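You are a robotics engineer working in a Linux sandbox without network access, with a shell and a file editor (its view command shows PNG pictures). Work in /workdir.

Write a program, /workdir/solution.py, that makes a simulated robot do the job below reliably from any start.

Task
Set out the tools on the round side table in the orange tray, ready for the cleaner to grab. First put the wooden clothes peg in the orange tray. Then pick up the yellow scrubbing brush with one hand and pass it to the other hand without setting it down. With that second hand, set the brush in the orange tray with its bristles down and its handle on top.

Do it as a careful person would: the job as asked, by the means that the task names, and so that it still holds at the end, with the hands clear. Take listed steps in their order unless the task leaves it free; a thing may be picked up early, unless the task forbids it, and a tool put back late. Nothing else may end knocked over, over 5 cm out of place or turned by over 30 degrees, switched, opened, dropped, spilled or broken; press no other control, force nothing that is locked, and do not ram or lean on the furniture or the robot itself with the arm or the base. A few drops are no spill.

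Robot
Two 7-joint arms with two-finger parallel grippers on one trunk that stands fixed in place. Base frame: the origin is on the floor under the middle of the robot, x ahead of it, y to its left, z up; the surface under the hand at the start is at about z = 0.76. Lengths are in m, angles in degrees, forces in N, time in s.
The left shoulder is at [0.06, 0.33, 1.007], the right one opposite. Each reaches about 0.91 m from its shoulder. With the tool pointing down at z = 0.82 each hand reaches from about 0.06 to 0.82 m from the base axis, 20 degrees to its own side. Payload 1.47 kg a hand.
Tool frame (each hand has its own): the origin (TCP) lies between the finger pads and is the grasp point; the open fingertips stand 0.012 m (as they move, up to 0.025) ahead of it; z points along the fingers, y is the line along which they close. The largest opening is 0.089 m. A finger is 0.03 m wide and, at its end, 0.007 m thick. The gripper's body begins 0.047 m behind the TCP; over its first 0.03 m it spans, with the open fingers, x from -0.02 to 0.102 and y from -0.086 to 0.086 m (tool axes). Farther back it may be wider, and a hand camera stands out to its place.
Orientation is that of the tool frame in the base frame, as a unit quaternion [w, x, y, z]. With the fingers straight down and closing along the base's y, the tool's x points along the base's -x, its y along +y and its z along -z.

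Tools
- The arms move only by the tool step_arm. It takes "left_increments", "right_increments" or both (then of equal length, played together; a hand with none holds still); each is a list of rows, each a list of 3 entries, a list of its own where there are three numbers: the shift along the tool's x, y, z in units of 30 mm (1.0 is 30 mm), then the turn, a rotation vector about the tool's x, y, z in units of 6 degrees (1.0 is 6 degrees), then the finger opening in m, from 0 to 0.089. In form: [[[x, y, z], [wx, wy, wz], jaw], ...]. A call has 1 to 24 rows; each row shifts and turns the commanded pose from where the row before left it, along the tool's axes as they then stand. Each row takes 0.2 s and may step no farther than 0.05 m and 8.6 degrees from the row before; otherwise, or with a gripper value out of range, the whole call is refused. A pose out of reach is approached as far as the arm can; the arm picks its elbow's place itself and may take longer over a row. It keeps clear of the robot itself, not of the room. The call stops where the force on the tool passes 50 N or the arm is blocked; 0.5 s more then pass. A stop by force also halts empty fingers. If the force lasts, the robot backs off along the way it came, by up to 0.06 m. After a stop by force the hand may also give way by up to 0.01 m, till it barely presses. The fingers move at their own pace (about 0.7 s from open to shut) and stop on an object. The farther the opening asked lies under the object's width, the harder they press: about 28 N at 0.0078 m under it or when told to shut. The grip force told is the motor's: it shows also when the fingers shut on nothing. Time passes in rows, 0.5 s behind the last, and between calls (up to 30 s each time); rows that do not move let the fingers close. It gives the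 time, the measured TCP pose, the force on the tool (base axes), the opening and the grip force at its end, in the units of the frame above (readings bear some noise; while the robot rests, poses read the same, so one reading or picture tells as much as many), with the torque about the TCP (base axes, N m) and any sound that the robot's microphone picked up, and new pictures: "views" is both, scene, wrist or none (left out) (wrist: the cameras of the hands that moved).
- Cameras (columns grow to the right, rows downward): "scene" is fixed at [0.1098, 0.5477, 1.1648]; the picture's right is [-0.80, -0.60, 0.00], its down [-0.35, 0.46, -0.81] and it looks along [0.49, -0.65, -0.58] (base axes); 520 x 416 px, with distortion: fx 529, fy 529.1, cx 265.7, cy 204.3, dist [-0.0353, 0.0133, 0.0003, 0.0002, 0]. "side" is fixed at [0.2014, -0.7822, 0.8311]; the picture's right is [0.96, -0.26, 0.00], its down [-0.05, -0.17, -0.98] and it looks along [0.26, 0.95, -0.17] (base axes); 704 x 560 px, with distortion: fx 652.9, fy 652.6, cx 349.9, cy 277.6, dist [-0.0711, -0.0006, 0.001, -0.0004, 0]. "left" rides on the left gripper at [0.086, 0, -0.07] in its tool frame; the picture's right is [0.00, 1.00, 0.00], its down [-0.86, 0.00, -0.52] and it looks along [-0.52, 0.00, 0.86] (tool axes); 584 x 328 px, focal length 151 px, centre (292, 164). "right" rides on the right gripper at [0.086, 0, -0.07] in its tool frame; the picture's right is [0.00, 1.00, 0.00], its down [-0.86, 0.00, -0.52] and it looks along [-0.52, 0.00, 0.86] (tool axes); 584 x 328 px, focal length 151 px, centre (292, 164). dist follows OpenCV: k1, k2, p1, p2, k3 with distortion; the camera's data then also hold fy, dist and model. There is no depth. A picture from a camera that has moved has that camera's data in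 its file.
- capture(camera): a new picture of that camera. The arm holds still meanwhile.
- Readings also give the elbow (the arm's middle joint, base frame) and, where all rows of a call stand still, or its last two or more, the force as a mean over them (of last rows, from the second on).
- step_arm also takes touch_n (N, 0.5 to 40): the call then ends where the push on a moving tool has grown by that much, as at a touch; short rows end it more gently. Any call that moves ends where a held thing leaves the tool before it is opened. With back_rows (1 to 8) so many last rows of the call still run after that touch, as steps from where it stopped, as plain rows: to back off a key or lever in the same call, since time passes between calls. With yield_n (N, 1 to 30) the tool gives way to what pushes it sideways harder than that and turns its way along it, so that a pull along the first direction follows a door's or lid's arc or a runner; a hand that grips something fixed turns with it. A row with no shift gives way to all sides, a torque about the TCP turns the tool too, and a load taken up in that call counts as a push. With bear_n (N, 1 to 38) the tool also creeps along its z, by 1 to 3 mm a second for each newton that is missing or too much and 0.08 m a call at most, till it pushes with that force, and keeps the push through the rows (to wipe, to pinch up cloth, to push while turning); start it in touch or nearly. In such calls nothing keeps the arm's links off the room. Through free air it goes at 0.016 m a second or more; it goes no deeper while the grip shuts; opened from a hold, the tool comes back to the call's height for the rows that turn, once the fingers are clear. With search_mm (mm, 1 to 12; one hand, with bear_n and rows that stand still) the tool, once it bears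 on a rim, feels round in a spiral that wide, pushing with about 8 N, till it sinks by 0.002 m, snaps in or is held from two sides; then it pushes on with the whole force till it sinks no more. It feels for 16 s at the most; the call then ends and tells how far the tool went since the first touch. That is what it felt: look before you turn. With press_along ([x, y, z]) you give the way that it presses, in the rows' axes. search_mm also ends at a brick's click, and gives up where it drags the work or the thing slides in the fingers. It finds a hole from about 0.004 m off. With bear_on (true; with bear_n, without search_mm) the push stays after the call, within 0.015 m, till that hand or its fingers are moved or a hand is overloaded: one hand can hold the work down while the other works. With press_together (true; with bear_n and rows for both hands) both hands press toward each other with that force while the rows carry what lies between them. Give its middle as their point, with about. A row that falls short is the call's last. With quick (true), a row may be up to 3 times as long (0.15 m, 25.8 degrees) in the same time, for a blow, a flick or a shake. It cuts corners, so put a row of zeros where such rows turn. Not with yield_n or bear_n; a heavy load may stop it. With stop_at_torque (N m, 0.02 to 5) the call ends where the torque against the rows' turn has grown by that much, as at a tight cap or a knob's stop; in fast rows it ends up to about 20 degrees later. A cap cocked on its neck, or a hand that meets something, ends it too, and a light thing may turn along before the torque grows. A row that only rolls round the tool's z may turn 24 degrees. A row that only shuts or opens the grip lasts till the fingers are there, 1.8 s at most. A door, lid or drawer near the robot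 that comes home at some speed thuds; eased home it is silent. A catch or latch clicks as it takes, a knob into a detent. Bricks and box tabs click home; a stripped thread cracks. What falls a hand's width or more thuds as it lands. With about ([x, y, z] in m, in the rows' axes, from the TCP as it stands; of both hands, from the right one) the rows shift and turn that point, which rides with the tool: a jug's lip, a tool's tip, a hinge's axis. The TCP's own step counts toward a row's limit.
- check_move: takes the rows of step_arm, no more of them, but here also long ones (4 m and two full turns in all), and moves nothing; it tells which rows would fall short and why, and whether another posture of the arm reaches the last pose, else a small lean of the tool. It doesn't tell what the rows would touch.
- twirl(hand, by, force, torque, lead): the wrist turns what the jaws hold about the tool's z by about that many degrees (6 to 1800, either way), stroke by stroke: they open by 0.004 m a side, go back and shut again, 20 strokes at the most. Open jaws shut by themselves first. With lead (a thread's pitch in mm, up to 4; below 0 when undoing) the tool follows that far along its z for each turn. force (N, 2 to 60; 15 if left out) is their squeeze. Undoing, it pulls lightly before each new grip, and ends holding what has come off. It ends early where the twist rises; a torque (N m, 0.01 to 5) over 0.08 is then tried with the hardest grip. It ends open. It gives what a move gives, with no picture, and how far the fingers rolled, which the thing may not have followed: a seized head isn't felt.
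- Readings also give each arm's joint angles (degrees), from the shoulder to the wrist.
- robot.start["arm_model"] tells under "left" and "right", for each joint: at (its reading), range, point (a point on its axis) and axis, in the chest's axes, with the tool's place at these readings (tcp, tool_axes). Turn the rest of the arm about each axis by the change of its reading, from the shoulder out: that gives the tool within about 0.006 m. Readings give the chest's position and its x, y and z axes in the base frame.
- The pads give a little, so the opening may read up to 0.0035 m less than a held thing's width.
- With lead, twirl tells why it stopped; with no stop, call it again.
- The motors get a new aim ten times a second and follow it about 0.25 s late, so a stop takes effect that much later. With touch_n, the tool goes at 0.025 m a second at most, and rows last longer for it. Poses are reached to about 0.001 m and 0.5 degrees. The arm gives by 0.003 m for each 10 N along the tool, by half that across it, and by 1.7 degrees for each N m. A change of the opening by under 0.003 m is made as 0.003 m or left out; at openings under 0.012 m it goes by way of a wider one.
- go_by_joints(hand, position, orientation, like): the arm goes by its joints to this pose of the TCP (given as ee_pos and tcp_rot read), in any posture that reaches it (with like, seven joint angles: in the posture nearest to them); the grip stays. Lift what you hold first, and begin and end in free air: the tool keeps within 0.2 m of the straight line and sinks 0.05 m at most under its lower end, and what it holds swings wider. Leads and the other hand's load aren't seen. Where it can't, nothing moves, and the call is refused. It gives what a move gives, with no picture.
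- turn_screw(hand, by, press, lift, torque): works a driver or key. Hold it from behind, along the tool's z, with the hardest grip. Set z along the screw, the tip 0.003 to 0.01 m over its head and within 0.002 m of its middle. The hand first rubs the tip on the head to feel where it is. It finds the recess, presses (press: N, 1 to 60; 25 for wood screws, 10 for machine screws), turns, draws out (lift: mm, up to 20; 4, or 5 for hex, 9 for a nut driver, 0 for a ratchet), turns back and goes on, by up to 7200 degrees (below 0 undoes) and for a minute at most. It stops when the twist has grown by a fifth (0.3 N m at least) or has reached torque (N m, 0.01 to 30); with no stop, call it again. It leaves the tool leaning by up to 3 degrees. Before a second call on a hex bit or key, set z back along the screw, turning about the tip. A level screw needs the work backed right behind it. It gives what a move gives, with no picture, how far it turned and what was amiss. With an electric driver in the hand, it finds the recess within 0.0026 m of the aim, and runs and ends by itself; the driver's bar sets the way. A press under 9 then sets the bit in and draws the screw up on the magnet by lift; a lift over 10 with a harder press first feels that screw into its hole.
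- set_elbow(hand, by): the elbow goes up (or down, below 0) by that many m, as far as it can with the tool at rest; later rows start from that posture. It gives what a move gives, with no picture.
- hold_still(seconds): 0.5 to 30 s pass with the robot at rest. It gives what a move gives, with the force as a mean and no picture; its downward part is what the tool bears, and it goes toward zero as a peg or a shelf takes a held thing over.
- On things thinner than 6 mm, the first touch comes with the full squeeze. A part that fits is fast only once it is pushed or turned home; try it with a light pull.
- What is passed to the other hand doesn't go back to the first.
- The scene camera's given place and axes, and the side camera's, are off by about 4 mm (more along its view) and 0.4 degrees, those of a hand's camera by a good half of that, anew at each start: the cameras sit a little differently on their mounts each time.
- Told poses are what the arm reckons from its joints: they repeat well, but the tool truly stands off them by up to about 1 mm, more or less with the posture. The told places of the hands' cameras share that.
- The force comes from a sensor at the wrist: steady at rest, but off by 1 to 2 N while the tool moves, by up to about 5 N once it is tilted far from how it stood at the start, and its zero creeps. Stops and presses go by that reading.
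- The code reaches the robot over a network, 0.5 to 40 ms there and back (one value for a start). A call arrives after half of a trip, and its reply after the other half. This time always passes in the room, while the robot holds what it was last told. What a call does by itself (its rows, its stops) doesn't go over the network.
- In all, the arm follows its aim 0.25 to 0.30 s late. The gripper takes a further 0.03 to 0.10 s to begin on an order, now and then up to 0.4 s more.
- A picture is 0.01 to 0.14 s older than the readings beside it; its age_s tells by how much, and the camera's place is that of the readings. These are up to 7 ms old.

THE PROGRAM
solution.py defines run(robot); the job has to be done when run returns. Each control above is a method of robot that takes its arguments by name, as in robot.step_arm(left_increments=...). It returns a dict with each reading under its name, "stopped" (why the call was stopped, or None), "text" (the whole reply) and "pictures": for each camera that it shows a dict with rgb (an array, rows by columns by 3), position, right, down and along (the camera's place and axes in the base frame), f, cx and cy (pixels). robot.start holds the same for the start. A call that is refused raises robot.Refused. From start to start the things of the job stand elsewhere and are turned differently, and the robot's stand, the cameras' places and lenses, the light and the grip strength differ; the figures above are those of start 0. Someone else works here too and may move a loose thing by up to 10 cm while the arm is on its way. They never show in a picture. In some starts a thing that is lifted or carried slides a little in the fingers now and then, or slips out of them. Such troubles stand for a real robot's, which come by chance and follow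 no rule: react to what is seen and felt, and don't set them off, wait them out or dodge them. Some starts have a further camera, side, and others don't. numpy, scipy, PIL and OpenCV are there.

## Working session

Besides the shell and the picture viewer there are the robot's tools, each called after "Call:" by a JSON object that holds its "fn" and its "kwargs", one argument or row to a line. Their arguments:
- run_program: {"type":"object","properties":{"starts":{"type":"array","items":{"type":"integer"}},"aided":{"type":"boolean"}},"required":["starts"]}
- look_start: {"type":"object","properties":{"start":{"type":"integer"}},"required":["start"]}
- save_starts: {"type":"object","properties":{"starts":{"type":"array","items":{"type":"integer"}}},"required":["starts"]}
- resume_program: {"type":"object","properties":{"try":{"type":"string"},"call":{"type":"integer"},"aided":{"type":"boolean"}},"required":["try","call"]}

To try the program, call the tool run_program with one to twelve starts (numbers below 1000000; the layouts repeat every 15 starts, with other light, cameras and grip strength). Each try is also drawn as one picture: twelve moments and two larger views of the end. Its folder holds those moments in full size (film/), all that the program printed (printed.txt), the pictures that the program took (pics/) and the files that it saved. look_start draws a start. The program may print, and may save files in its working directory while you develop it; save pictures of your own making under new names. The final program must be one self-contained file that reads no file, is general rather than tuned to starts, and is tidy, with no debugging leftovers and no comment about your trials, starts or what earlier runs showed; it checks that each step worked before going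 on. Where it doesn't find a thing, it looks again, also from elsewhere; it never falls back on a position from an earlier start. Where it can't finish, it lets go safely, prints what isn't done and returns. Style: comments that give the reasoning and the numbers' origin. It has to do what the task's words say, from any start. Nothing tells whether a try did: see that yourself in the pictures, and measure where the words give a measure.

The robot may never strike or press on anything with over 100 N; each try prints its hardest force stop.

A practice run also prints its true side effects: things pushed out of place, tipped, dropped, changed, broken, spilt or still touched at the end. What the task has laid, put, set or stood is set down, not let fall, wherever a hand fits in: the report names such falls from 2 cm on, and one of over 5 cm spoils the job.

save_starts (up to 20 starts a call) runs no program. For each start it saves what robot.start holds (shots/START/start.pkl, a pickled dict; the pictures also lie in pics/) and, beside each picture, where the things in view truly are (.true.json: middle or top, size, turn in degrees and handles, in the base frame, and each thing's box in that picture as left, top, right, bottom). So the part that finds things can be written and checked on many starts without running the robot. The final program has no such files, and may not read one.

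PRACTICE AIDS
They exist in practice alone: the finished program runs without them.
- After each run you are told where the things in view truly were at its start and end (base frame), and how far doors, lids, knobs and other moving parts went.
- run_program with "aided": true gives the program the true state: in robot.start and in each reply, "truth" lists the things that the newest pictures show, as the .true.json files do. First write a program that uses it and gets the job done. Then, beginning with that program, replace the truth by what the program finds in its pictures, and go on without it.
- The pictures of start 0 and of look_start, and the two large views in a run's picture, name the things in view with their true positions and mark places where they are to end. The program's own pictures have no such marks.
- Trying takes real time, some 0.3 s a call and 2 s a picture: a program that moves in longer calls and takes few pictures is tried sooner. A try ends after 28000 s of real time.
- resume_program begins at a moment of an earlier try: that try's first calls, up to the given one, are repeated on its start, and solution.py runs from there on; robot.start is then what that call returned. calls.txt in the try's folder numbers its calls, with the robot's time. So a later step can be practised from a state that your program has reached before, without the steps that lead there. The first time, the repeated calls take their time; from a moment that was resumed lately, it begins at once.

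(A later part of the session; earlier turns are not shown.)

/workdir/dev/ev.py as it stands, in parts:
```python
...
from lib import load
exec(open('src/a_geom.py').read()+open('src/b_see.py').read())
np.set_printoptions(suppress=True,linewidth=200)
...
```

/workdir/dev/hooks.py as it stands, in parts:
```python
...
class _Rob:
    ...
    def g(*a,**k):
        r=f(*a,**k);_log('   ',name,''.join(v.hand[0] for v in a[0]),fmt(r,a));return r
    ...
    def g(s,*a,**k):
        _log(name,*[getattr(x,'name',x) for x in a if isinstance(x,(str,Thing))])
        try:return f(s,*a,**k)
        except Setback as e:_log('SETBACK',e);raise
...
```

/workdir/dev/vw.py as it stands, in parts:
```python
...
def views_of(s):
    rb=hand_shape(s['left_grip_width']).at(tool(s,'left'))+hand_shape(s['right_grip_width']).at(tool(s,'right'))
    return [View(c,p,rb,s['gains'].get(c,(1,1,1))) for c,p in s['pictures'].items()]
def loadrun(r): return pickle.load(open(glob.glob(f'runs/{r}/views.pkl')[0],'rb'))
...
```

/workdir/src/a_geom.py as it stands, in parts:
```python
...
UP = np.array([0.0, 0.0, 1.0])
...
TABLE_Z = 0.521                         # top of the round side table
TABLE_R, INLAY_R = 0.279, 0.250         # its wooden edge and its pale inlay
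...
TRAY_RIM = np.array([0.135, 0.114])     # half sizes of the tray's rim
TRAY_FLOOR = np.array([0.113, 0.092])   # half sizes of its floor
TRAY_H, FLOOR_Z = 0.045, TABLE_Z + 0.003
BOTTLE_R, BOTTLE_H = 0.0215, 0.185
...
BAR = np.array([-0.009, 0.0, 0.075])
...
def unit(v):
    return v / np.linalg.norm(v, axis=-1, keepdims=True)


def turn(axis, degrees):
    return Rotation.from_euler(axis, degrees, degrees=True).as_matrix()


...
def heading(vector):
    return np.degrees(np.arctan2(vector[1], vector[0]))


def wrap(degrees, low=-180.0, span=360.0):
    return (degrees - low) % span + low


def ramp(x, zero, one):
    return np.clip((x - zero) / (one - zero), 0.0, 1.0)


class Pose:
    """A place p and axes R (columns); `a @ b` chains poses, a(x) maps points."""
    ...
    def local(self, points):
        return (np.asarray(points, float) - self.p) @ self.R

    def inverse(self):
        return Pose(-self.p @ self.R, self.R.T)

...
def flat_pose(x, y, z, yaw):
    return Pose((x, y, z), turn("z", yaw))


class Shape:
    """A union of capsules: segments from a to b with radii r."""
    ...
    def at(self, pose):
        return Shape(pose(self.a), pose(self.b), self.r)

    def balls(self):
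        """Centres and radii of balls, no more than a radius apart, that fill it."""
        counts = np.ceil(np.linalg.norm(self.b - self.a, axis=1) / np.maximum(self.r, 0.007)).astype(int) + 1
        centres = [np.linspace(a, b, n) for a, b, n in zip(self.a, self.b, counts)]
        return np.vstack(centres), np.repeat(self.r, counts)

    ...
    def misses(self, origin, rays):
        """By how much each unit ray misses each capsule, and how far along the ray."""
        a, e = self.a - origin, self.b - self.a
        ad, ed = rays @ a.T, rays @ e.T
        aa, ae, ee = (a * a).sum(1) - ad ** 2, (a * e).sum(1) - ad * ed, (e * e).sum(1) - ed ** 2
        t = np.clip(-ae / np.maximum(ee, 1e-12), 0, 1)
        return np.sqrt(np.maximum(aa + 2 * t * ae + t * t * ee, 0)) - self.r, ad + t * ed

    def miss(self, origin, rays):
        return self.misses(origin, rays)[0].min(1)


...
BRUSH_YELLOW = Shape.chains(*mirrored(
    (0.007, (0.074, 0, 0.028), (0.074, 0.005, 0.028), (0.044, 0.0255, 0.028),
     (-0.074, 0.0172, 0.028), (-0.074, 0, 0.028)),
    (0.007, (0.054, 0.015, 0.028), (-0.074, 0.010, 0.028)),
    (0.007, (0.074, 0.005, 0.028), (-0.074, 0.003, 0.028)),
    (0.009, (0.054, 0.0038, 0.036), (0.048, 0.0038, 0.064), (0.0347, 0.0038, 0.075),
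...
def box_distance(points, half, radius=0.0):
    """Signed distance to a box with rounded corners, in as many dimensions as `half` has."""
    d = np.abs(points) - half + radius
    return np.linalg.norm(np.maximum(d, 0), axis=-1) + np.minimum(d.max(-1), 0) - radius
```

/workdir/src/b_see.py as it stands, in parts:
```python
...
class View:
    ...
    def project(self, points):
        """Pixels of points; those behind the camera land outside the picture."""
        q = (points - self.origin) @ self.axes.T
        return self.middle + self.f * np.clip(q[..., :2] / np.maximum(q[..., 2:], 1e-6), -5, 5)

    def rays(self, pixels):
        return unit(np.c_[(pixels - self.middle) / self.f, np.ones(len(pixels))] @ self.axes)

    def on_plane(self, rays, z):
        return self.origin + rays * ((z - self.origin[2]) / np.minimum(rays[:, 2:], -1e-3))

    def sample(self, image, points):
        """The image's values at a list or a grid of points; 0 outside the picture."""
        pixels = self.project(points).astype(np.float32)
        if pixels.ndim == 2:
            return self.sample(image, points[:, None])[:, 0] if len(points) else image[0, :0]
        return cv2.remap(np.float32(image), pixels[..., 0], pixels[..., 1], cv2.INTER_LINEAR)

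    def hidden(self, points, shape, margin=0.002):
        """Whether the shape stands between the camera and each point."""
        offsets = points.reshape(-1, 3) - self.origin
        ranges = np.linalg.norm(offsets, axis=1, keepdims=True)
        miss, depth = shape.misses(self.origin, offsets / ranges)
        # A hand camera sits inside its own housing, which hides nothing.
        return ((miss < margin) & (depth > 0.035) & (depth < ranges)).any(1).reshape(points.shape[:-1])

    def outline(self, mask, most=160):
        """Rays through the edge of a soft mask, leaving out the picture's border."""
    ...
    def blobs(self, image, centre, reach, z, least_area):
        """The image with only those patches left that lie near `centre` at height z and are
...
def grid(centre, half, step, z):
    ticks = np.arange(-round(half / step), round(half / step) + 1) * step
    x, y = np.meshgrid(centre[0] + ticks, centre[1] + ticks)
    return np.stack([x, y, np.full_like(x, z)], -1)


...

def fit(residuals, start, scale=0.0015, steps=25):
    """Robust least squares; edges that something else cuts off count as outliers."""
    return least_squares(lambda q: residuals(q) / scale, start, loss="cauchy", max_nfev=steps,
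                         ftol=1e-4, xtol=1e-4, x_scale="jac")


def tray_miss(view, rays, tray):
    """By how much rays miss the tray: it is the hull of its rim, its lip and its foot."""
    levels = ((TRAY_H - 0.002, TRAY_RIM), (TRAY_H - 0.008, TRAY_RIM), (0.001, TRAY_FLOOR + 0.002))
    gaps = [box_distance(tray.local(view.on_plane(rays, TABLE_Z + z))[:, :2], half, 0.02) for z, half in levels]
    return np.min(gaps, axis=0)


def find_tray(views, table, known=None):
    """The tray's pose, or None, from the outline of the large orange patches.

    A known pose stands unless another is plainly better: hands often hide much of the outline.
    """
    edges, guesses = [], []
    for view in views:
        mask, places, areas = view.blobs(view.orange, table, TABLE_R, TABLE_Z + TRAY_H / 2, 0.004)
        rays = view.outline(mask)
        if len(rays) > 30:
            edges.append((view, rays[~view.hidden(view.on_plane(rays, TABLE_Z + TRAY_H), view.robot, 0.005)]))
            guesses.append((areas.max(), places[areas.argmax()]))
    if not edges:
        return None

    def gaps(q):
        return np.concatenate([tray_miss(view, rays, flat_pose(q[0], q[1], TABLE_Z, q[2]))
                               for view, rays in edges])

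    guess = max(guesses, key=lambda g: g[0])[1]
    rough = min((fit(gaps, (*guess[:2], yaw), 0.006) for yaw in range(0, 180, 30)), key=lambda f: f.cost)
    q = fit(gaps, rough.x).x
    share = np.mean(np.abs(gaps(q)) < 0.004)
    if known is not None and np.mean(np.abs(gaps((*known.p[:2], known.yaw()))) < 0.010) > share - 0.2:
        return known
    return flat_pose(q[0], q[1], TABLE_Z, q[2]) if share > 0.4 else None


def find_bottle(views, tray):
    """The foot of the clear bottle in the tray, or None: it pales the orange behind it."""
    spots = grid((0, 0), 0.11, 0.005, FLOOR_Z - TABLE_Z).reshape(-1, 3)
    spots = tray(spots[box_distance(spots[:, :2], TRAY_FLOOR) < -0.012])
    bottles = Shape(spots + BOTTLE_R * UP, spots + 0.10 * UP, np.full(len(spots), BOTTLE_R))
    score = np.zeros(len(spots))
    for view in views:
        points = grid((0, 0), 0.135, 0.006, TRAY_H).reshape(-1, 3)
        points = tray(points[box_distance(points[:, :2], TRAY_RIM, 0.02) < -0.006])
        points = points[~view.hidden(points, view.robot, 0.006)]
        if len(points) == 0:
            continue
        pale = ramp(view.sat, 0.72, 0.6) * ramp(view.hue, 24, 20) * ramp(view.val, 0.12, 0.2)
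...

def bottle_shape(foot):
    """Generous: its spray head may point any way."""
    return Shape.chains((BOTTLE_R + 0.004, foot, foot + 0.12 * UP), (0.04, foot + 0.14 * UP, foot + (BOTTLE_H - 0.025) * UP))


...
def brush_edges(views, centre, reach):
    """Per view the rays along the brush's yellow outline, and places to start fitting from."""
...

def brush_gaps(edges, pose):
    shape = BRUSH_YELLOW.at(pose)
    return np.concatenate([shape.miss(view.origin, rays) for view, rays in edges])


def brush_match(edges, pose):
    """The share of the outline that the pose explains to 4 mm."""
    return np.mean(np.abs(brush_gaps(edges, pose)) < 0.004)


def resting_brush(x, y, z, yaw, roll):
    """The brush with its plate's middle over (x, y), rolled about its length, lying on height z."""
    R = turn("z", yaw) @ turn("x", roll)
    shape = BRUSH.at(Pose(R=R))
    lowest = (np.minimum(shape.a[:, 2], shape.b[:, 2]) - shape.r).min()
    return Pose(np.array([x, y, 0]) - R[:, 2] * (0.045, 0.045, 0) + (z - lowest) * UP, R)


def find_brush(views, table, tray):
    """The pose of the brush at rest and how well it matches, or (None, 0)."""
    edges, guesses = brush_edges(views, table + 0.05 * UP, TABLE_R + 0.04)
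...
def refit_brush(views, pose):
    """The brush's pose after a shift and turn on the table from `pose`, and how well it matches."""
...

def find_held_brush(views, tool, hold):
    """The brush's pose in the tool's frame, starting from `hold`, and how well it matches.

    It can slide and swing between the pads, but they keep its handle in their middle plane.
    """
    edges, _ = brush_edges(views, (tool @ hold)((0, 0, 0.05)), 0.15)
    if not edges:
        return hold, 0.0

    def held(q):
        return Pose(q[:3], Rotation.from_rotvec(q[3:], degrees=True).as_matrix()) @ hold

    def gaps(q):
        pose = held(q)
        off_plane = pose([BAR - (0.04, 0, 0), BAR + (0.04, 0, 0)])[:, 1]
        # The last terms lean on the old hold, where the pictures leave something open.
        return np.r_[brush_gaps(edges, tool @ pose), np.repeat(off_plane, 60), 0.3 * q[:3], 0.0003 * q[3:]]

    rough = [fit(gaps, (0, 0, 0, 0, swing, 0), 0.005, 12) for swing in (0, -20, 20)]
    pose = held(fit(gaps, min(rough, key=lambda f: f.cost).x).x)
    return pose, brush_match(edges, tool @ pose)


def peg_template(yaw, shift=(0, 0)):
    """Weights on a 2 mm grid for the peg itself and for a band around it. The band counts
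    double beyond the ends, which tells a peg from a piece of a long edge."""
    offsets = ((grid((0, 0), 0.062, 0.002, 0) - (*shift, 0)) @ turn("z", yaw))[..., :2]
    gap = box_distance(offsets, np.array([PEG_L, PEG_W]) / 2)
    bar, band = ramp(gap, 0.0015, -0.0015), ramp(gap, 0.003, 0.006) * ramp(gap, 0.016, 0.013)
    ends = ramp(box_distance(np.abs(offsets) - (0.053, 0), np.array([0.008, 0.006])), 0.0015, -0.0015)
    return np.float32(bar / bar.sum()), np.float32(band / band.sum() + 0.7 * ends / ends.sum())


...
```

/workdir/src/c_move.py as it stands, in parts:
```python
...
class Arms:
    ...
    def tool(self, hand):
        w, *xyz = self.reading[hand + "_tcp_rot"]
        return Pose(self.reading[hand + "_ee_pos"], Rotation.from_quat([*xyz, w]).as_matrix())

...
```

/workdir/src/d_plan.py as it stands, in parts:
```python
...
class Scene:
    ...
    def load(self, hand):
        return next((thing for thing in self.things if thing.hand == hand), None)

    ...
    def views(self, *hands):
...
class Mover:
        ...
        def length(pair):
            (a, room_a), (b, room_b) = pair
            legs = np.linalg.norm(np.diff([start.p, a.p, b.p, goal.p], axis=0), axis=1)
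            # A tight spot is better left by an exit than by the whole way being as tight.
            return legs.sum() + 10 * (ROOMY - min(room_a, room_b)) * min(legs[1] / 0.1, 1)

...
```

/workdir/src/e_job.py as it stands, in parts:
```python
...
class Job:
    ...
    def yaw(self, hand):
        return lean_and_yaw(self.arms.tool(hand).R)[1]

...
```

View /workdir/dev/m2.png

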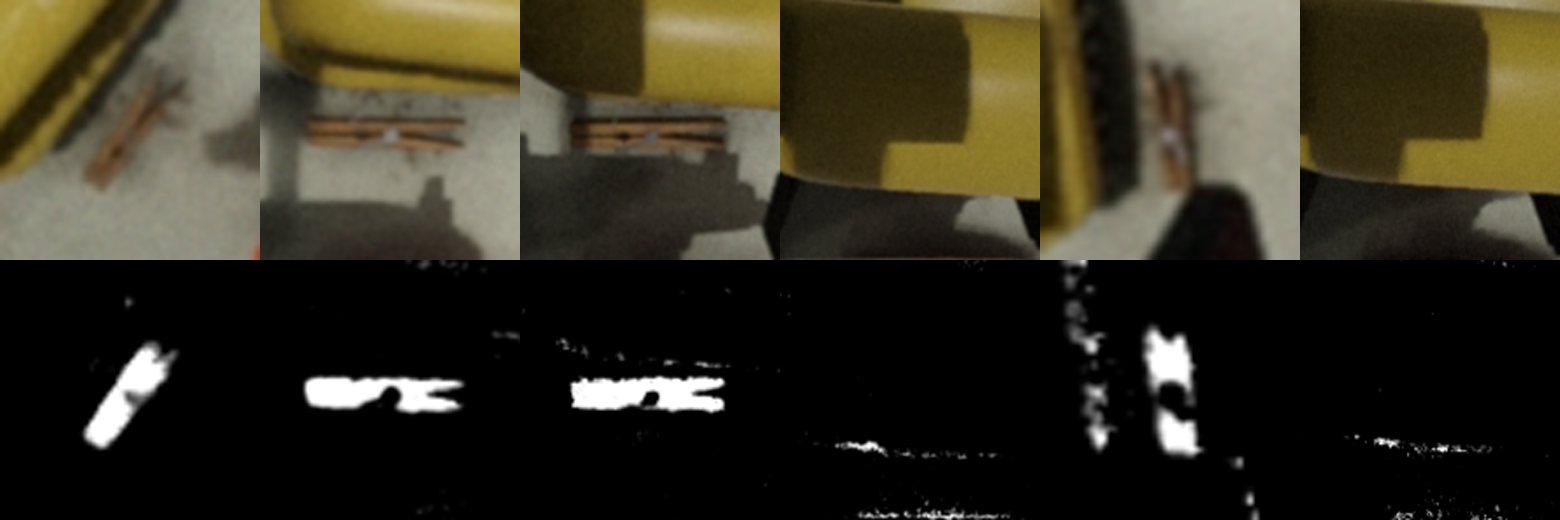

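View /workdir/dev/m1.png

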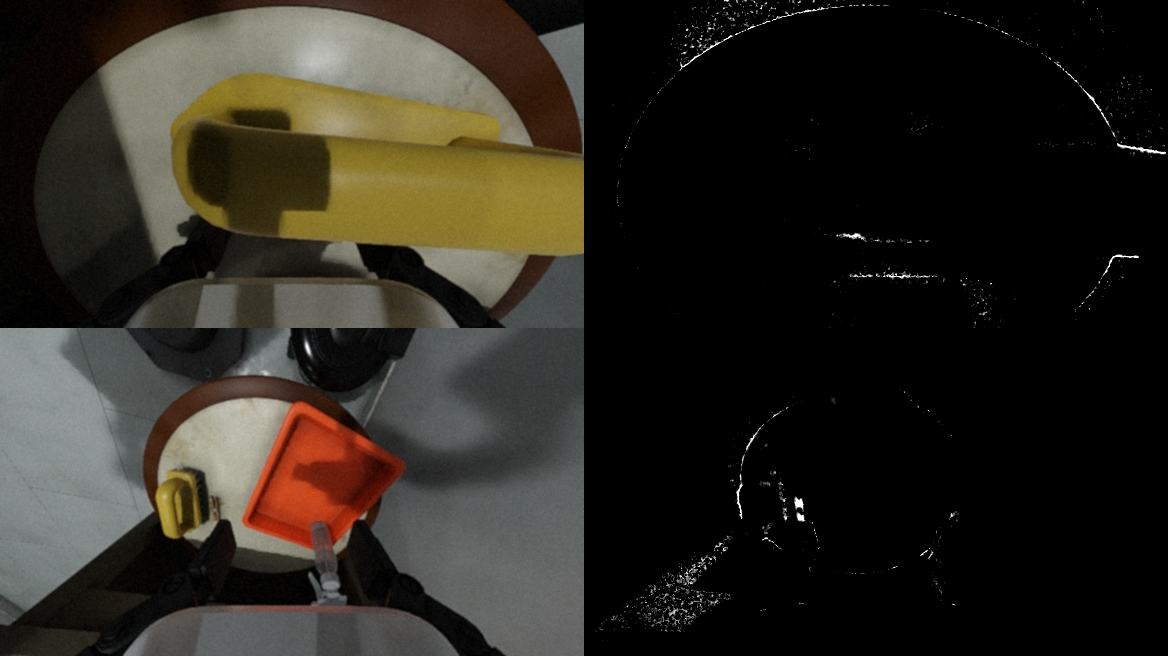

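```bash
cd /workdir && export OMP_NUM_THREADS=1 && cat > dev/evb.py <<'E'
import sys;sys.path.insert(0,'dev')
exec(open('dev/vw.py').read().split("if __name__")[0])
def true_brush(s):
    t=s['truth']['scrubbing brush'];c=np.array(t['centre'])
    return Pose(c-(0,0,.042),turn('z',t['yaw'])),t['tilt']
def overlay(s,v,poses,size=390):
    im=np.ascontiguousarray(s['pictures'][v.hand]['rgb'][:,:,2::-1]);im=np.uint8(255*(im/255)**.7)
    K=2;im=cv2.resize(im,None,fx=K,fy=K,interpolation=cv2.INTER_CUBIC)
    h,w=v.val.shape;yy,xx=np.mgrid[:h,:w];rays=v.rays(np.c_[xx.ravel(),yy.ravel()].astype(float))
    for P,col in zip(poses,((0,255,0),(255,0,255))):
        m=cv2.resize(BRUSH_YELLOW.at(P).miss(v.origin,rays).reshape(h,w).astype(np.float32),None,fx=K,fy=K)<0
        cs,_=cv2.findContours(np.uint8(m),cv2.RETR_LIST,cv2.CHAIN_APPROX_NONE);cv2.drawContours(im,cs,-1,col,1)
        if col[1]:x,y,bw,bh=cv2.boundingRect(np.uint8(m))
    e,_=brush_edges([v],poses[0]((0,0,.05)),.15)
    for _,r in e:
        for p in v.project(v.origin+r):cv2.circle(im,tuple(np.int32(p*K+K/2-.5)),1,(0,0,255),-1)
    n=int(max(bw,bh)*1.2)+10
    return cv2.resize(cv2.getRectSubPix(im,(n,n),(x+bw/2,y+bh/2)),(size,size),interpolation=cv2.INTER_AREA if n>size else cv2.INTER_CUBIC)
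if __name__=='__main__':
    ims=[]
    for a in sys.argv[1:]:
        r,k,c=a.split(':');s=loadrun(r)[int(k)];v=[v for v in views_of(s) if v.hand[0]==c][0]
        P,t=true_brush(s);ims.append(overlay(s,v,[P]))
    while len(ims)>4 and len(ims)%4:ims.append(ims[0]*0)
    cv2.imwrite('dev/m1.png',np.vstack([np.hstack(ims[i:i+4]) for i in range(0,len(ims),4)]))
E
grep -n -E "view|brush" runs/011_start7/log.txt | cut -c1-130 | sed -n 20,70p
```

```text
72:  52.2   view 10
73:  52.2     refit_brush r err[-14, 16, 0] y-0 t0/0 m0.81
75:  53.4 SETBACK the brush has moved
76:  53.4 pick right brush
79:  55.9   view 11
81:  55.9     find_brush lr err[-1, 1, 0] y-1 t0/0 m0.91
85:  59.5   view 12
87:  59.5     find_brush r err[-11, 12, 0] y-0 t0/0 m0.78
93:  65.0   view 13
94:  65.0     refit_brush r err[-13, 15, 0] y-1 t0/0 m0.71
96:  67.2   view 14
97:  67.2     refit_brush r err[-14, 16, 0] y-3 t0/0 m0.64
100:  69.1 pass_brush
101:  69.1   view 15
104:  69.1     find_held_brush lr err[1, -2, -1] y-0 t3/0 m0.78 was err[-11, 13, -1] y-0 t0/0
109:  75.9   view 16
112:  75.9     find_held_brush lr err[0, 0, 1] y-0 t6/3 m0.73 was err[2, 3, 0] y-0 t0/3
116:  80.6   view 17
119:  80.6     find_held_brush lr err[3, 2, -3] y-0 t4/3 m0.75 was err[0, 0, 1] y-0 t6/3
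127:  90.2 put_in_tray brush
130:  92.7   view 18
133:  92.7     find_held_brush lr err[1, -3, -4] y-0 t7/3 m0.88 was err[3, 2, -3] y-0 t4/3
137:  99.4   view 19
140:  99.4     find_held_brush lr err[9, -9, -8] y0 t12/2 m0.65 was err[2, 1, -3] y1 t0/2
148: 110.6   view 20
150: 110.6     find_brush lr err[-5, 17, 0] y173 t0/0 m0.61
```

```bash
cd /workdir && export OMP_NUM_THREADS=1 && python3 dev/evb.py 011_start7:11:r 011_start7:12:r 011_start7:13:r 011_start7:14:r 011_start7:17:l 011_start7:19:l 011_start7:20:l 011_start7:20:r
```

```text
(no output)
```

View /workdir/dev/m1.png

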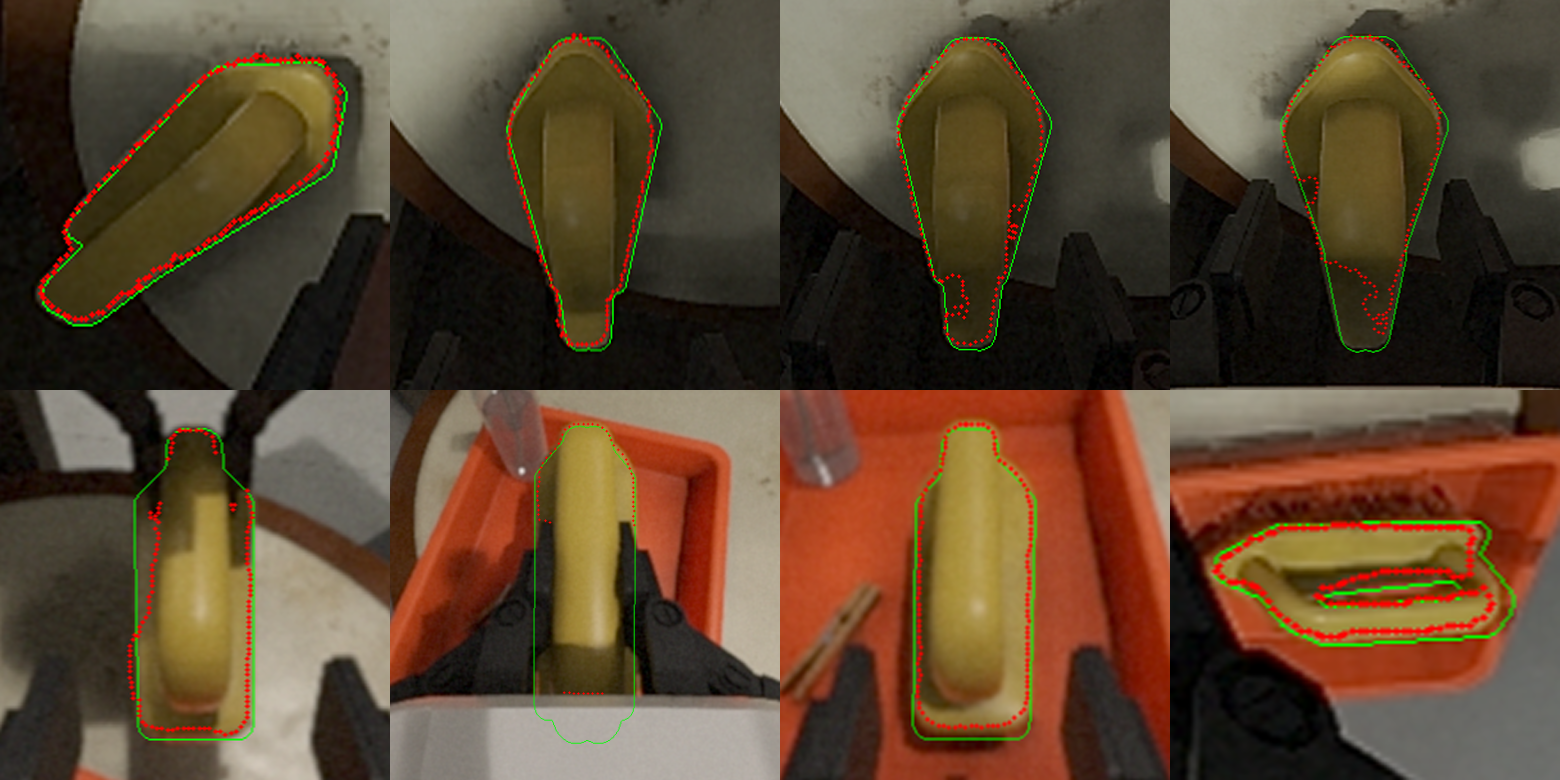

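```bash
cd /workdir && export OMP_NUM_THREADS=1 && python3 - <<'E'
import re
s=open('src/b_see.py').read()
a=s.index('def fit(residuals');b=s.index('def tray_miss')
s=s[:a]+'''def fit(gaps, start, scale=0.0015, steps=25, prior=None):
    """The parameters that close the gaps, and their cost.

    Large gaps, as of edges that something else cuts off, count for little (Cauchy's loss). An
    outline's errors hang together, so all of it weighs as 30 measurements against `prior`,
    which gives each parameter's distance from what is expected in standard deviations.
    """
    def residuals(q):
        r = gaps(q) / scale
        return np.r_[np.sign(r) * np.sqrt(np.log1p(r * r) * 30 / len(r)), prior(q) if prior else []]

    return least_squares(residuals, start, max_nfev=steps, ftol=1e-4, xtol=1e-4, x_scale="jac")


'''+s[b:]
a=s.index('def brush_gaps');b=s.index('def resting_brush')
s=s[:a]+'''def brush_gaps(edges, pose):
    """In shadow and against orange the whole outline lies up to 0.004 inside the true one. That
    is taken out, or the tapering plate would be fitted farther along its length."""
    shape = BRUSH_YELLOW.at(pose)
    gaps = [shape.miss(view.origin, rays) for view, rays in edges]
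    return np.concatenate([g - np.clip(g, -0.004, 0.001).mean() for g in gaps])


def brush_match(edges, pose):
    """The share of the outline that the pose explains to 4 mm, less the share of the
    brush that should then be in plain view and isn't yellow."""
    points = pose(BRUSH_YELLOW.balls()[0])
    wrong = shown = 0
    for view, _ in edges:
        plain = points[~view.hidden(points, view.robot, 0.004) & (view.sample(view.val, points) > 0.15)]
        wrong, shown = wrong + (view.sample(view.yellow, plain) < 0.2).sum(), shown + len(plain)
    return np.mean(np.abs(brush_gaps(edges, pose)) < 0.004) - wrong / max(shown, 1)


'''+s[b:]
a=s.index('def find_held_brush');b=s.index('def peg_template')
s=s[:a]+'''def find_held_brush(views, tool, hold):
    """The brush's pose in the tool's frame, starting from `hold`, and how well it matches.

    It can slide and swing between the pads, but they keep its handle in their middle plane.
    """
    edges, _ = brush_edges(views, (tool @ hold)((0, 0, 0.05)), 0.15)
    if not edges:
        return hold, 0.0

    def held(q):
        return Pose(q[:3], Rotation.from_rotvec(q[3:], degrees=True).as_matrix()) @ hold

    def gaps(q):
        return brush_gaps(edges, tool @ held(q))

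    def prior(q):
        off_plane = held(q)([BAR - (0.04, 0, 0), BAR + (0.04, 0, 0)])[:, 1]
        return np.r_[off_plane / 0.002, q / SIG]

    rough = [fit(gaps, (0, 0, 0, 0, swing, 0), 0.004, 12, prior) for swing in (0, -20, 20)]
    pose = held(fit(gaps, min(rough, key=lambda f: f.cost).x, prior=prior).x)
    return pose, brush_match(edges, tool @ pose)

SIG=(0.008, 0.004, 0.006, 3, 8, 3)

'''+s[b:]
open('src/b_see.py','w').write(s)
E
cat > dev/evb2.py <<'E'
import sys;sys.path.insert(0,'dev')
exec(open('dev/evb.py').read().split("if __name__")[0])
from multiprocessing import Pool
def err(P,T):
    d=T.local(P((0,0,.042)))-(0,0,.042);return [*(d*1000),wrap(P.yaw()-T.yaw())]
def one(r):
    out=[]
    for k,s in enumerate(pickle.load(open(r,'rb'))):
        if s['tray'] is None or 'scrubbing brush' not in s['truth']:continue
        T,tilt=true_brush(s);vs=views_of(s);hand,hold,pose=s['things'][1];name=f"{r.split('/')[1]}:{k}:{''.join(v.hand[0] for v in vs)}"
        if hand:
            if mode=='rest':continue
            t=tool(s,hand);H=t.inverse()@T
            if tilt>4:continue
            for j,(dx,dz,sw) in enumerate([(0,0,0),(.008,.006,0),(0,.005,-15),(-.008,0,15)]):
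                h,m=find_held_brush(vs,t,Pose((dx,0,dz),turn('y',sw))@H);out.append((f'held{j}',name,*err(t@h,T),(t@h).tilt(),m))
        elif mode!='held':
            P,m=find_brush(vs,s['table'],Pose(*s['tray']))
            if P is not None:out.append(('find',name,*err(P,T),P.tilt(),m))
            P,m=refit_brush(vs,T);out.append(('refit',name,*err(P,T),P.tilt(),m))
    return out
mode=sys.argv[1]
if len(sys.argv)>2:exec(sys.argv[2])
runs=[r for r in sorted(glob.glob('runs/01[01]*/views.pkl'))]
with Pool() as p:R=sum(p.map(one,runs),[])
for kind in sorted({r[0] for r in R}):
    A=np.array([r[2:] for r in R if r[0]==kind]);N=[r[1] for r in R if r[0]==kind];ok=A[:,5]>.6
    print(kind,len(A),'seen',ok.sum(),'p50/p90/max',*[np.percentile(abs(A[ok,:5]),q,axis=0).round().astype(int) for q in(50,90,100)],'match',np.percentile(A[:,5],[5,25,50]).round(2))
    bad=[i for i in range(len(A)) if (not ok[i] or abs(A[i,:3]).max()>8 or abs(A[i,3])>6 or A[i,4]>8)]
    if kind in('find','refit','held0'):print('  ','; '.join(f"{N[i][4:]} {A[i,:5].round().astype(int).tolist()} {A[i,5]:.2f}" for i in bad[:22]))
E
nproc; time python3 dev/evb2.py all
```

```text
1Traceback (most recent call last):
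  File "/workdir/dev/evb2.py", line 2, in <module>
    exec(open('dev/evb.py').read().split("if __name__")[0])
    ~~~~^^^^^^^^^^^^^^^^^^^^^^^^^^^^^^^^^^^^^^^^^^^^^^^^^^^
  File "<string>", line 2
    exec(open('dev/vw.py').read().split("
                                        ^
SyntaxError: unterminated string literal (detected at line 2)

real	0m0.033s
user	0m0.033s
sys	0m0.000s
```

```bash
cd /workdir && export OMP_NUM_THREADS=1 && sed -i '2s/.*/exec(open("dev\/evb.py").read().rsplit("if __name__",1)[0])/' dev/evb2.py && sed -i 's/with Pool() as p:R=sum(p.map(one,runs),\[\])/R=sum(map(one,runs),[])/' dev/evb2.py && time python3 dev/evb2.py all
```

```text
find 188 seen 172 p50/p90/max [2 2 0 1 0] [12  4  0  4  0] [ 49  39  17 180 112] match [0.5  0.81 0.94]
   start3:4:l [17, 11, 0, 2, 0] 0.61; start3:11:r [-25, 1, 0, -173, 0] 0.64; start0:3:l [15, 4, 0, -173, 0] 0.68; start0:4:l [76, 21, 0, -160, 0] 0.34; start0:11:r [11, -6, 0, -169, 0] 0.48; start1:3:l [-39, -39, 0, 178, 0] 0.61; start10:2:l [37, -5, 0, 11, 0] 0.52; start10:3:l [59, -9, 0, -40, 0] 0.47; start10:4:l [85, -5, 0, 145, 0] 0.31; start10:10:r [17, 1, 0, 1, 0] 0.73; start10:11:r [21, 1, 0, 1, 0] 0.77; start11:3:l [3, -10, 0, -173, 0] 0.84; start11:8:l [44, -35, 0, -88, 0] 0.26; start11:14:r [17, 1, 0, 1, 0] 0.67; start11:15:r [11, 3, 0, -10, 0] 0.61; start11:22:lr [-20, -1, 0, 180, 0] 0.59; start11:26:lr [-23, 5, 0, 179, 0] 0.81; start11:27:lr [-25, -1, 0, -177, 0] 0.81; start11:31:lr [-24, -1, 0, -176, 0] 0.74; start11:32:lr [-16, -1, 0, 1, 0] 0.57; start11:33:lr [-16, 0, 0, 2, 0] 0.58; start14:3:l [1, -3, 0, -180, 0] 0.64
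held0 49 seen 49 p50/p90/max [2 1 2 0 2] [4 2 6 1 6] [9 5 8 2 9] match [0.7  0.79 0.85]
   start3:15:lr [-8, -1, 8, 0, 7] 0.87; start14:15:lr [-9, -1, 5, 1, 9] 0.85; start4:15:lr [-6, -5, 8, 0, 5] 0.69
held1 49 seen 49 p50/p90/max [2 1 2 1 2] [7 2 6 1 6] [13  4 10  2 10] match [0.72 0.79 0.84]
held2 49 seen 49 p50/p90/max [1 1 2 0 3] [4 2 6 1 7] [ 9  4  9  2 11] match [0.7  0.77 0.83]
held3 49 seen 49 p50/p90/max [2 1 2 0 3] [4 2 5 1 7] [ 8  5  7  2 11] match [0.68 0.76 0.83]
refit 192 seen 187 p50/p90/max [1 2 0 1 0] [4 3 0 2 0] [40  6  0  4  0] match [0.76 0.91 0.96]
   start1:3:l [-40, 0, 0, 0, 0] 1.00; start1:4:l [0, 0, 0, 0, 0] 0.00; start11:4:l [0, 0, 0, 0, 0] 0.00; start14:11:r [-6, 1, 0, -1, 0] 0.53; start6:4:l [0, 0, 0, 0, 0] 0.00; start9:4:l [0, 0, 0, 0, 0] 0.00
real	0m39.479s
user	0m39.307s
sys	0m0.608s
```

```bash
cd /workdir && export OMP_NUM_THREADS=1 && for S in "(0.004,0.003,0.003,2,4,2)" "(0.005,0.003,0.003,2,6,2)" "(0.003,0.003,0.002,2,3,2)"; do echo $S; python3 dev/evb2.py held "SIG=$S" | cut -c1-150; done
```

```text
(0.004,0.003,0.003,2,4,2)
held0 49 seen 49 p50/p90/max [2 1 1 0 1] [3 2 4 1 3] [8 4 7 1 7] match [0.71 0.78 0.84]
   
held1 49 seen 49 p50/p90/max [2 1 2 0 2] [8 2 7 1 4] [11  5 10  1  6] match [0.68 0.78 0.83]
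held2 49 seen 49 p50/p90/max [2 1 2 0 6] [ 4  2  4  1 11] [ 6  3  7  2 12] match [0.64 0.71 0.77]
held3 49 seen 47 p50/p90/max [1 1 2 1 7] [3 2 5 1 9] [ 6  5  7  2 14] match [0.6  0.7  0.76]
(0.005,0.003,0.003,2,6,2)
held0 49 seen 49 p50/p90/max [1 1 1 0 2] [3 2 5 1 4] [8 4 8 2 8] match [0.71 0.78 0.84]
   start14:15:lr [-7, 0, 3, 1, 8] 0.85
held1 49 seen 49 p50/p90/max [2 1 2 0 2] [9 2 7 1 5] [11  5 11  2  7] match [0.69 0.79 0.84]
held2 49 seen 49 p50/p90/max [1 1 2 0 4] [4 2 5 1 8] [ 9  3  8  2 11] match [0.67 0.76 0.82]
held3 49 seen 48 p50/p90/max [1 1 2 1 4] [3 2 4 1 8] [ 7  5  6  2 12] match [0.66 0.73 0.81]
(0.003,0.003,0.002,2,3,2)
held0 49 seen 49 p50/p90/max [1 1 1 0 1] [3 2 3 1 3] [6 4 6 1 7] match [0.7  0.77 0.83]
   
held1 49 seen 49 p50/p90/max [3 1 3 0 2] [9 2 7 1 4] [11  5  9  1  6] match [0.64 0.71 0.81]
held2 49 seen 44 p50/p90/max [2 1 1 0 7] [ 5  2  4  1 12] [ 6  3  5  2 14] match [0.59 0.62 0.73]
held3 49 seen 39 p50/p90/max [2 1 2 1 9] [ 3  2  5  2 12] [ 5  5  6  2 14] match [0.49 0.61 0.7 ]
```

```bash
cd /workdir && export OMP_NUM_THREADS=1 && grep -B1 -E "find_(tray|bottle)" runs/01[01]*/log.txt | grep -v same | grep -E "find_(tray|bottle)" | sed 's/runs\///; s/\/log.txt//; s/  */ /g' | cut -c1-90 | awk '{printf "%s | ", $0} NR%3==0{print ""}'; cat dev/evpeg.py
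```

```text
010_start3: 5.2 find_tray lr err[-1, 1, -22] y0 t0/0 | 010_start3: 5.2 find_bottle lr err[-2, 1, -72] y-62 t0/0 | 011_start0: 4.1 find_tray lr err[0, -3, -22] y0 t0/0 | 
011_start0: 4.1 find_bottle lr err[-5, -6, -72] y-62 t0/0 | 011_start1: 4.1 find_tray lr err[0, 0, -22] y-1 t0/0 | 011_start1: 4.1 find_bottle lr err[-5, 1, -72] y-62 t0/0 | 
011_start10: 4.4 find_tray lr err[-1, -2, -22] y-1 t0/0 | 011_start10: 4.4 find_bottle lr err[-6, 0, -72] y-62 t0/0 | 011_start11: 5.4 find_tray lr err[3, 3, -22] y1 t0/0 | 
011_start11: 5.4 find_bottle lr err[-2, 0, -72] y-62 t0/0 | 011_start14: 5.6 find_tray lr err[-6, 2, -22] y1 t0/0 | 011_start14: 5.6 find_bottle lr err[-7, 2, -72] y-62 t0/0 | 
011_start14: 49.5 find_tray r None | 011_start2: 5.4 find_tray lr err[-1, 7, -22] y-0 t0/0 | 011_start2: 5.4 find_bottle lr err[-7, 2, -72] y-62 t0/0 | 
011_start4: 4.5 find_tray lr err[6, -4, -22] y0 t0/0 | 011_start4: 4.5 find_bottle lr err[-5, 2, -72] y-62 t0/0 | 011_start5: 4.4 find_tray lr err[-3, 3, -22] y0 t0/0 | 
011_start5: 4.4 find_bottle lr err[-8, 0, -72] y-62 t0/0 | 011_start6: 6.4 find_tray lr err[-1, 0, -22] y0 t0/0 | 011_start6: 6.4 find_bottle lr err[-9, 1, -72] y-62 t0/0 | 
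011_start7: 4.1 find_tray lr err[-3, 3, -22] y0 t0/0 | 011_start7: 4.1 find_bottle lr err[-4, 3, -72] y-62 t0/0 | 011_start7: 21.2 find_tray lr err[5, -6, -22] y-1 t0/0 | 
011_start7: 21.2 find_bottle lr None | 011_start7: 25.0 find_bottle lr err[-4, -8, -72] y-62 t0/0 | 011_start7: 69.1 find_tray lr err[-1, 4, -22] y-0 t0/0 | 
011_start7: 69.1 find_bottle lr None | 011_start7: 75.9 find_bottle lr None | 011_start7: 80.6 find_bottle lr None | 
011_start7: 92.7 find_bottle lr None | 011_start7: 99.4 find_bottle lr err[0, -2, -72] y-62 t0/0 | 011_start8: 4.6 find_tray lr err[0, 3, -22] y0 t0/0 | 
011_start8: 4.6 find_bottle lr err[-1, 2, -72] y-62 t0/0 | 011_start9: 4.1 find_tray lr err[-2, -2, -22] y-0 t0/0 | 011_start9: 4.1 find_bottle lr err[-10, -2, -72] y-62 t0/0 | 
import sys;sys.path.insert(0,'dev')
exec(open('dev/vw.py').read().split("if __name__")[0])
from lib import load
def tp(T,n): t=T[n];return flat_pose(*t['centre'][:2],t['centre'][2]-{'clothes peg':0,'scrubbing brush':.042,'plastic tray':.022}[n],t['yaw'])
def test(tag,V,T):
    tr,br,pg=tp(T,'plastic tray'),tp(T,'scrubbing brush'),tp(T,'clothes peg');tb=tr.p+[.0125,-.1315,0]
    p,sc=find_peg(V,tb,TABLE_R,BRUSH.at(br)+bottle_shape(tr((.09,.072,.003))),tr)
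    global wood_map;wm=wood_map
    def wood_map(v,pts,*a):
        w,k=wm(v,pts,*a);return np.float32(w*(box_distance(pg.local(pts)[...,:2],np.array([.045,.015]))>0)),k
    fp,fs=find_peg(V,tb,TABLE_R,BRUSH.at(br)+bottle_shape(tr((.09,.072,.003))),tr);wood_map=wm
    if fs>.38:print('   false at',(fp.p-tb).round(3),'r',np.linalg.norm((fp.p-tb)[:2]).round(3),'tray',tr.local(fp.p)[:2].round(3),'brush',br.local(fp.p)[:2].round(3))
    return np.r_[pg.local(p.p)[:2]*1e3,wrap(p.yaw()-pg.yaw(),-90,180),sc*100,fs*100,100*min(np.linalg.norm(v.origin-pg.p) for v in V)]
if sys.argv[1]=='starts':
    E=[]
    for i in range(60):
        s,T=load(i);s['gains']={};s['pictures']={c:s['pictures'][c] for c in HANDS};V=views_of(s)
        for v in V:
            g=v.white_balance(tp(T,'plastic tray').p+[.0125,-.1315,0])
            if g is not None:v.classify(g)
        e=test(i,V,T);E.append(e)
        if (abs(e[:3])>7).any() or e[3]<55 or e[4]>38:print(i,e.round())
    print(np.percentile(E,[5,50,95],axis=0).round(1))
else:
    r=sys.argv[1];S=loadrun(r)
    for k in map(int,sys.argv[2:]):print(k,test(k,views_of(S[k]),S[k]['truth']).round())
```

```bash
cd /workdir && export OMP_NUM_THREADS=1 && python3 - <<'E'
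s=open('src/b_see.py').read()
a=s.index('def find_tray');b=s.index('def bottle_shape')
s=s[:a]+'''def find_tray(views, table, known=None):
    """The tray's pose from the outline of the large orange patches, or else the known one.

    Hands often hide much of the outline, so a known pose is only set right, unless
    quite another one is plainly better.
    """
    edges, guesses = [], []
    for view in views:
        mask, places, areas = view.blobs(view.orange, table, TABLE_R, TABLE_Z + TRAY_H / 2, 0.004)
        rays = view.outline(mask)
        rays = rays[~view.hidden(view.on_plane(rays, TABLE_Z + TRAY_H), view.robot, 0.005)]
        if len(rays) > 30:
            edges.append((view, rays))
            guesses.append((areas.max(), places[areas.argmax()]))
    if not edges:
        return known

    def tray_at(q):
        return flat_pose(q[0], q[1], TABLE_Z, q[2])

    def gaps(q):
        return np.concatenate([centred(tray_miss(view, rays, tray_at(q))) for view, rays in edges])

    def share(q):
        return np.mean(np.abs(gaps(q)) < 0.004)

    guess = max(guesses, key=lambda g: g[0])[1]
    rough = min((fit(gaps, (*guess[:2], yaw), 0.006) for yaw in range(0, 180, 30)), key=lambda f: f.cost)
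    anew = fit(gaps, rough.x).x
    if known is None:
        return tray_at(anew) if share(anew) > 0.4 else None
    old = np.array([*known.p[:2], known.yaw()])
    near = fit(gaps, old, 0.003, prior=lambda q: (q - old) / (0.002, 0.002, 1)).x
    anew[2] = wrap(anew[2], old[2] - 90, 180)
    return tray_at(anew if share(anew) > max(share(near) + 0.25, 0.5) else near)


# Places on the tray's floor, in its frame, where a bottle fits.
BOTTLE_SPOTS = grid((0, 0), 0.11, 0.005, FLOOR_Z - TABLE_Z).reshape(-1, 3)
BOTTLE_SPOTS = BOTTLE_SPOTS[box_distance(BOTTLE_SPOTS[:, :2], TRAY_FLOOR) < -0.012]


def bottle_votes(views, tray):
    """For each spot, how much speaks for the clear bottle standing there: it pales the orange behind it."""
    feet = tray(BOTTLE_SPOTS)
    bottles = Shape(feet + BOTTLE_R * UP, feet + 0.10 * UP, np.full(len(feet), BOTTLE_R))
    opening = grid((0, 0), 0.135, 0.006, TRAY_H).reshape(-1, 3)
    opening = tray(opening[box_distance(opening[:, :2], TRAY_RIM, 0.02) < -0.006])
    votes = np.zeros(len(feet))
    for view in views:
        points = opening[~view.hidden(opening, view.robot, 0.006)]
        pale = ramp(view.sat, 0.72, 0.6) * ramp(view.hue, 24, 20) * ramp(view.val, 0.12, 0.2)
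        votes += view.sample(pale - view.orange, points) @ (bottles.misses(view.origin, unit(points - view.origin))[0] < 0)
    return votes


'''+s[b:]
s=s.replace('''def tray_miss''','''def centred(gaps):
    """In shadow and against another colour a whole outline lies up to 0.004 inside the true one.
    That is taken out, as it would draw a tapering or half hidden thing out of place."""
    return gaps - np.clip(gaps, -0.004, 0.001).mean()


def tray_miss''',1)
a=s.index('def brush_gaps');b=s.index('def brush_match')
s=s[:a]+'''def brush_gaps(edges, pose):
    shape = BRUSH_YELLOW.at(pose)
    return np.concatenate([centred(shape.miss(view.origin, rays)) for view, rays in edges])


'''+s[b:]
s=s.replace("q / SIG]","q / (0.006, 0.003, 0.004, 2, 7, 2)]").replace("SIG=(0.008, 0.004, 0.006, 3, 8, 3)\n","")
open('src/b_see.py','w').write(s)
E
cat > dev/evt.py <<'E'
import sys;sys.path.insert(0,'dev')
exec(open("dev/evb.py").read().rsplit("if __name__",1)[0])
for r in sorted(glob.glob(f'runs/{sys.argv[1]}*/views.pkl')):
    tray=None;votes=0;E=[]
    for k,s in enumerate(pickle.load(open(r,'rb'))):
        vs=views_of(s);tray=find_tray(vs,s['table'],tray);v=bottle_votes(vs,tray);votes=.8*votes+v
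        t=s['truth']['plastic tray'];b=s['truth']['spray bottle']
        E.append([1e3*np.linalg.norm((tray.p-t['centre'])[:2]),abs(wrap(tray.yaw()-t['yaw'],-90,180)),1e3*np.linalg.norm((tray(BOTTLE_SPOTS[votes.argmax()])-b['centre'])[:2]),votes.max()])
    E=np.array(E).round().astype(int);print(r[5:16],'tray',*E[:,0],'y',E[:,1].max(),'| bottle',*E[:,2],'votes',E[0,3],E[:,3].min())
E
time python3 dev/evt.py 01
```

```text
010_start3/ tray 3 2 2 3 4 4 2 1 2 0 2 70 3 2 2 4 3 1 y 83 | bottle 3 8 6 6 14 13 6 5 7 6 2 220 3 7 7 4 4 2 votes 59 59
011_start0/ tray 3 2 3 5 6 6 4 4 2 1 1 1 1 1 1 2 2 2 1 2 1 y 1 | bottle 9 8 7 7 11 6 7 8 4 3 7 8 8 8 8 6 2 3 2 3 3 votes 41 41
011_start1/ tray 1 0 4 2 2 4 5 6 6 6 y 2 | bottle 5 2 1 1 2 1 1 2 2 2 votes 68 68
011_start10 tray 3 3 0 0 0 6 4 3 3 6 5 6 4 4 4 6 5 6 y 2 | bottle 9 10 8 8 8 10 10 9 2 2 6 12 2 4 4 2 5 1 votes 31 27
011_start11 tray 5 4 6 4 3 3 3 2 2 1 3 3 4 3 2 4 7 9 5 6 4 3 4 5 3 2 3 3 4 2 2 2 3 4 5 y 2 | bottle 0 9 13 11 9 9 8 13 13 11 6 6 9 7 8 8 9 11 8 8 7 6 9 5 4 3 3 3 4 2 2 3 4 5 5 votes 166 103
011_start14 tray 5 3 3 5 7 6 2 1 4 4 4 4 3 3 2 4 3 3 2 2 y 2 | bottle 6 9 6 6 6 6 7 7 9 9 9 9 7 2 6 8 1 1 3 2 votes 71 46
011_start2/ tray 7 2 2 2 2 0 2 2 2 6 5 5 5 3 3 3 6 5 5 5 y 1 | bottle 5 7 3 3 3 5 3 3 4 2 3 3 3 4 2 2 2 3 3 3 votes 56 56
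011_start4/ tray 2 3 2 2 2 8 7 6 4 7 7 7 4 3 3 3 2 2 3 2 4 y 1 | bottle 8 7 5 5 5 6 4 4 4 5 4 4 2 2 2 2 2 2 3 7 4 votes 36 36
011_start5/ tray 5 5 5 2 2 3 2 3 3 2 3 4 2 3 3 1 2 3 3 4 3 3 y 3 | bottle 13 10 10 7 6 10 12 13 8 5 3 4 3 4 4 3 3 3 4 5 4 4 votes 47 47
011_start6/ tray 2 1 3 4 5 4 2 2 0 3 5 9 9 4 2 1 2 2 y 2 | bottle 10 7 2 3 4 3 2 1 2 1 2 3 3 3 3 4 6 8 votes 54 54
011_start7/ tray 4 2 1 1 1 7 6 6 2 4 3 2 2 2 2 3 4 4 3 3 3 y 1 | bottle 4 3 2 2 2 6 10 6 8 6 5 4 4 5 5 3 15 15 14 2 3 votes 34 34
011_start8/ tray 2 2 2 9 9 5 3 2 2 1 4 4 3 3 3 1 0 0 y 1 | bottle 1 5 5 4 4 2 2 2 2 2 3 2 1 2 2 2 1 1 votes 70 70
011_start9/ tray 4 2 2 6 8 8 1 1 2 1 2 3 1 3 3 2 1 2 y 1 | bottle 12 9 6 3 6 5 10 12 8 7 7 7 7 9 9 7 1 1 votes 36 36
real	0m35.740s
user	0m32.578s
sys	0m3.204s
```

```bash
cd /workdir && export OMP_NUM_THREADS=1 && python3 - <<'E'
s=open('src/b_see.py').read()
a=s.index('def find_tray');b=s.index('# Places on the tray')
s=s[:a]+'''def find_tray(views, table, known=None):
    """The tray's pose from the outline of the large orange patches; None where too little shows."""
    edges, guesses = [], []
    for view in views:
        mask, places, areas = view.blobs(view.orange, table, TABLE_R, TABLE_Z + TRAY_H / 2, 0.004)
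        rays = view.outline(mask)
        rays = rays[~view.hidden(view.on_plane(rays, TABLE_Z + TRAY_H), view.robot, 0.005)]
        if len(rays) > 30:
            edges.append((view, rays))
            guesses.append((areas.max(), places[areas.argmax()]))
    if not edges:
        return None

    def tray_at(q):
        return flat_pose(q[0], q[1], TABLE_Z, q[2])

    def gaps(q):
        return np.concatenate([centred(tray_miss(view, rays, tray_at(q))) for view, rays in edges])

    def share(q):
        """How much of the way round the tray the outline fits it, in 36 sectors."""
        rim = np.vstack([view.on_plane(rays, TABLE_Z + TRAY_H) for view, rays in edges])
        return len(set(heading(tray_at(q).local(rim[np.abs(gaps(q)) < 0.004]).T) // 10)) / 36

    guess = max(guesses, key=lambda g: g[0])[1]
    rough = min((fit(gaps, (*guess[:2], yaw), 0.006) for yaw in range(0, 180, 30)), key=lambda f: f.cost)
    anew = fit(gaps, rough.x).x
    if known is None:
        return tray_at(anew) if share(anew) > 0.4 else None
    # Hands often hide much of it, so a known pose is only set right, unless another is plainly better.
    old = np.array([*known.p[:2], known.yaw()])
    near = fit(gaps, old, 0.003, prior=lambda q: (q - old) / (0.002, 0.002, 1)).x
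    if share(anew) > max(share(near) + 0.2, 0.5):
        return tray_at((*anew[:2], wrap(anew[2], old[2] - 90, 180)))
    return tray_at(near) if share(near) > 0.8 else None


'''+s[b:]
open('src/b_see.py','w').write(s)
s=open('dev/evt.py').read()
s=s.replace("tray=find_tray(vs,s['table'],tray);v=bottle_votes(vs,tray);votes=.8*votes+v","n=find_tray(vs,s['table'],tray)\n        if n is None:continue\n        tray=n;v=bottle_votes(vs,tray);votes=.8*votes+v")
open('dev/evt.py','w').write(s)
E
time python3 dev/evt.py 01
```

```text
010_start3/ tray 3 2 3 2 2 1 y 1 | bottle 3 8 8 7 7 0 votes 59 59
011_start0/ tray 3 2 2 1 1 1 1 1 2 y 0 | bottle 9 8 9 3 3 3 3 3 3 votes 41 41
011_start1/ tray 1 0 y 1 | bottle 5 2 votes 68 68
011_start10 tray 3 3 4 6 4 4 3 y 1 | bottle 9 10 3 2 2 4 4 votes 31 31
011_start11 tray 5 4 4 4 4 5 3 5 3 4 3 3 4 y 1 | bottle 0 9 9 7 6 9 7 9 8 4 3 4 5 votes 166 166
011_start14 tray 5 3 2 1 4 3 3 y 0 | bottle 6 9 8 7 9 4 4 votes 71 71
011_start2/ tray 7 2 1 2 2 y 1 | bottle 5 7 7 1 2 votes 56 56
011_start4/ tray 2 3 2 2 2 3 2 y 1 | bottle 8 7 7 3 3 3 2 votes 36 36
011_start5/ tray 5 5 4 4 3 4 3 4 3 y 1 | bottle 13 10 8 9 5 4 4 5 4 votes 47 47
011_start6/ tray 2 1 1 3 1 2 y 1 | bottle 10 7 7 4 6 7 votes 54 54
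011_start7/ tray 4 2 4 4 2 2 3 4 y 0 | bottle 4 3 4 5 4 4 4 4 votes 34 34
011_start8/ tray 2 2 1 2 2 3 4 1 y 1 | bottle 1 5 1 2 2 2 3 1 votes 70 70
011_start9/ tray 4 2 2 2 3 y 0 | bottle 12 9 9 3 4 votes 36 36
real	0m31.302s
user	0m29.414s
sys	0m2.192s
```

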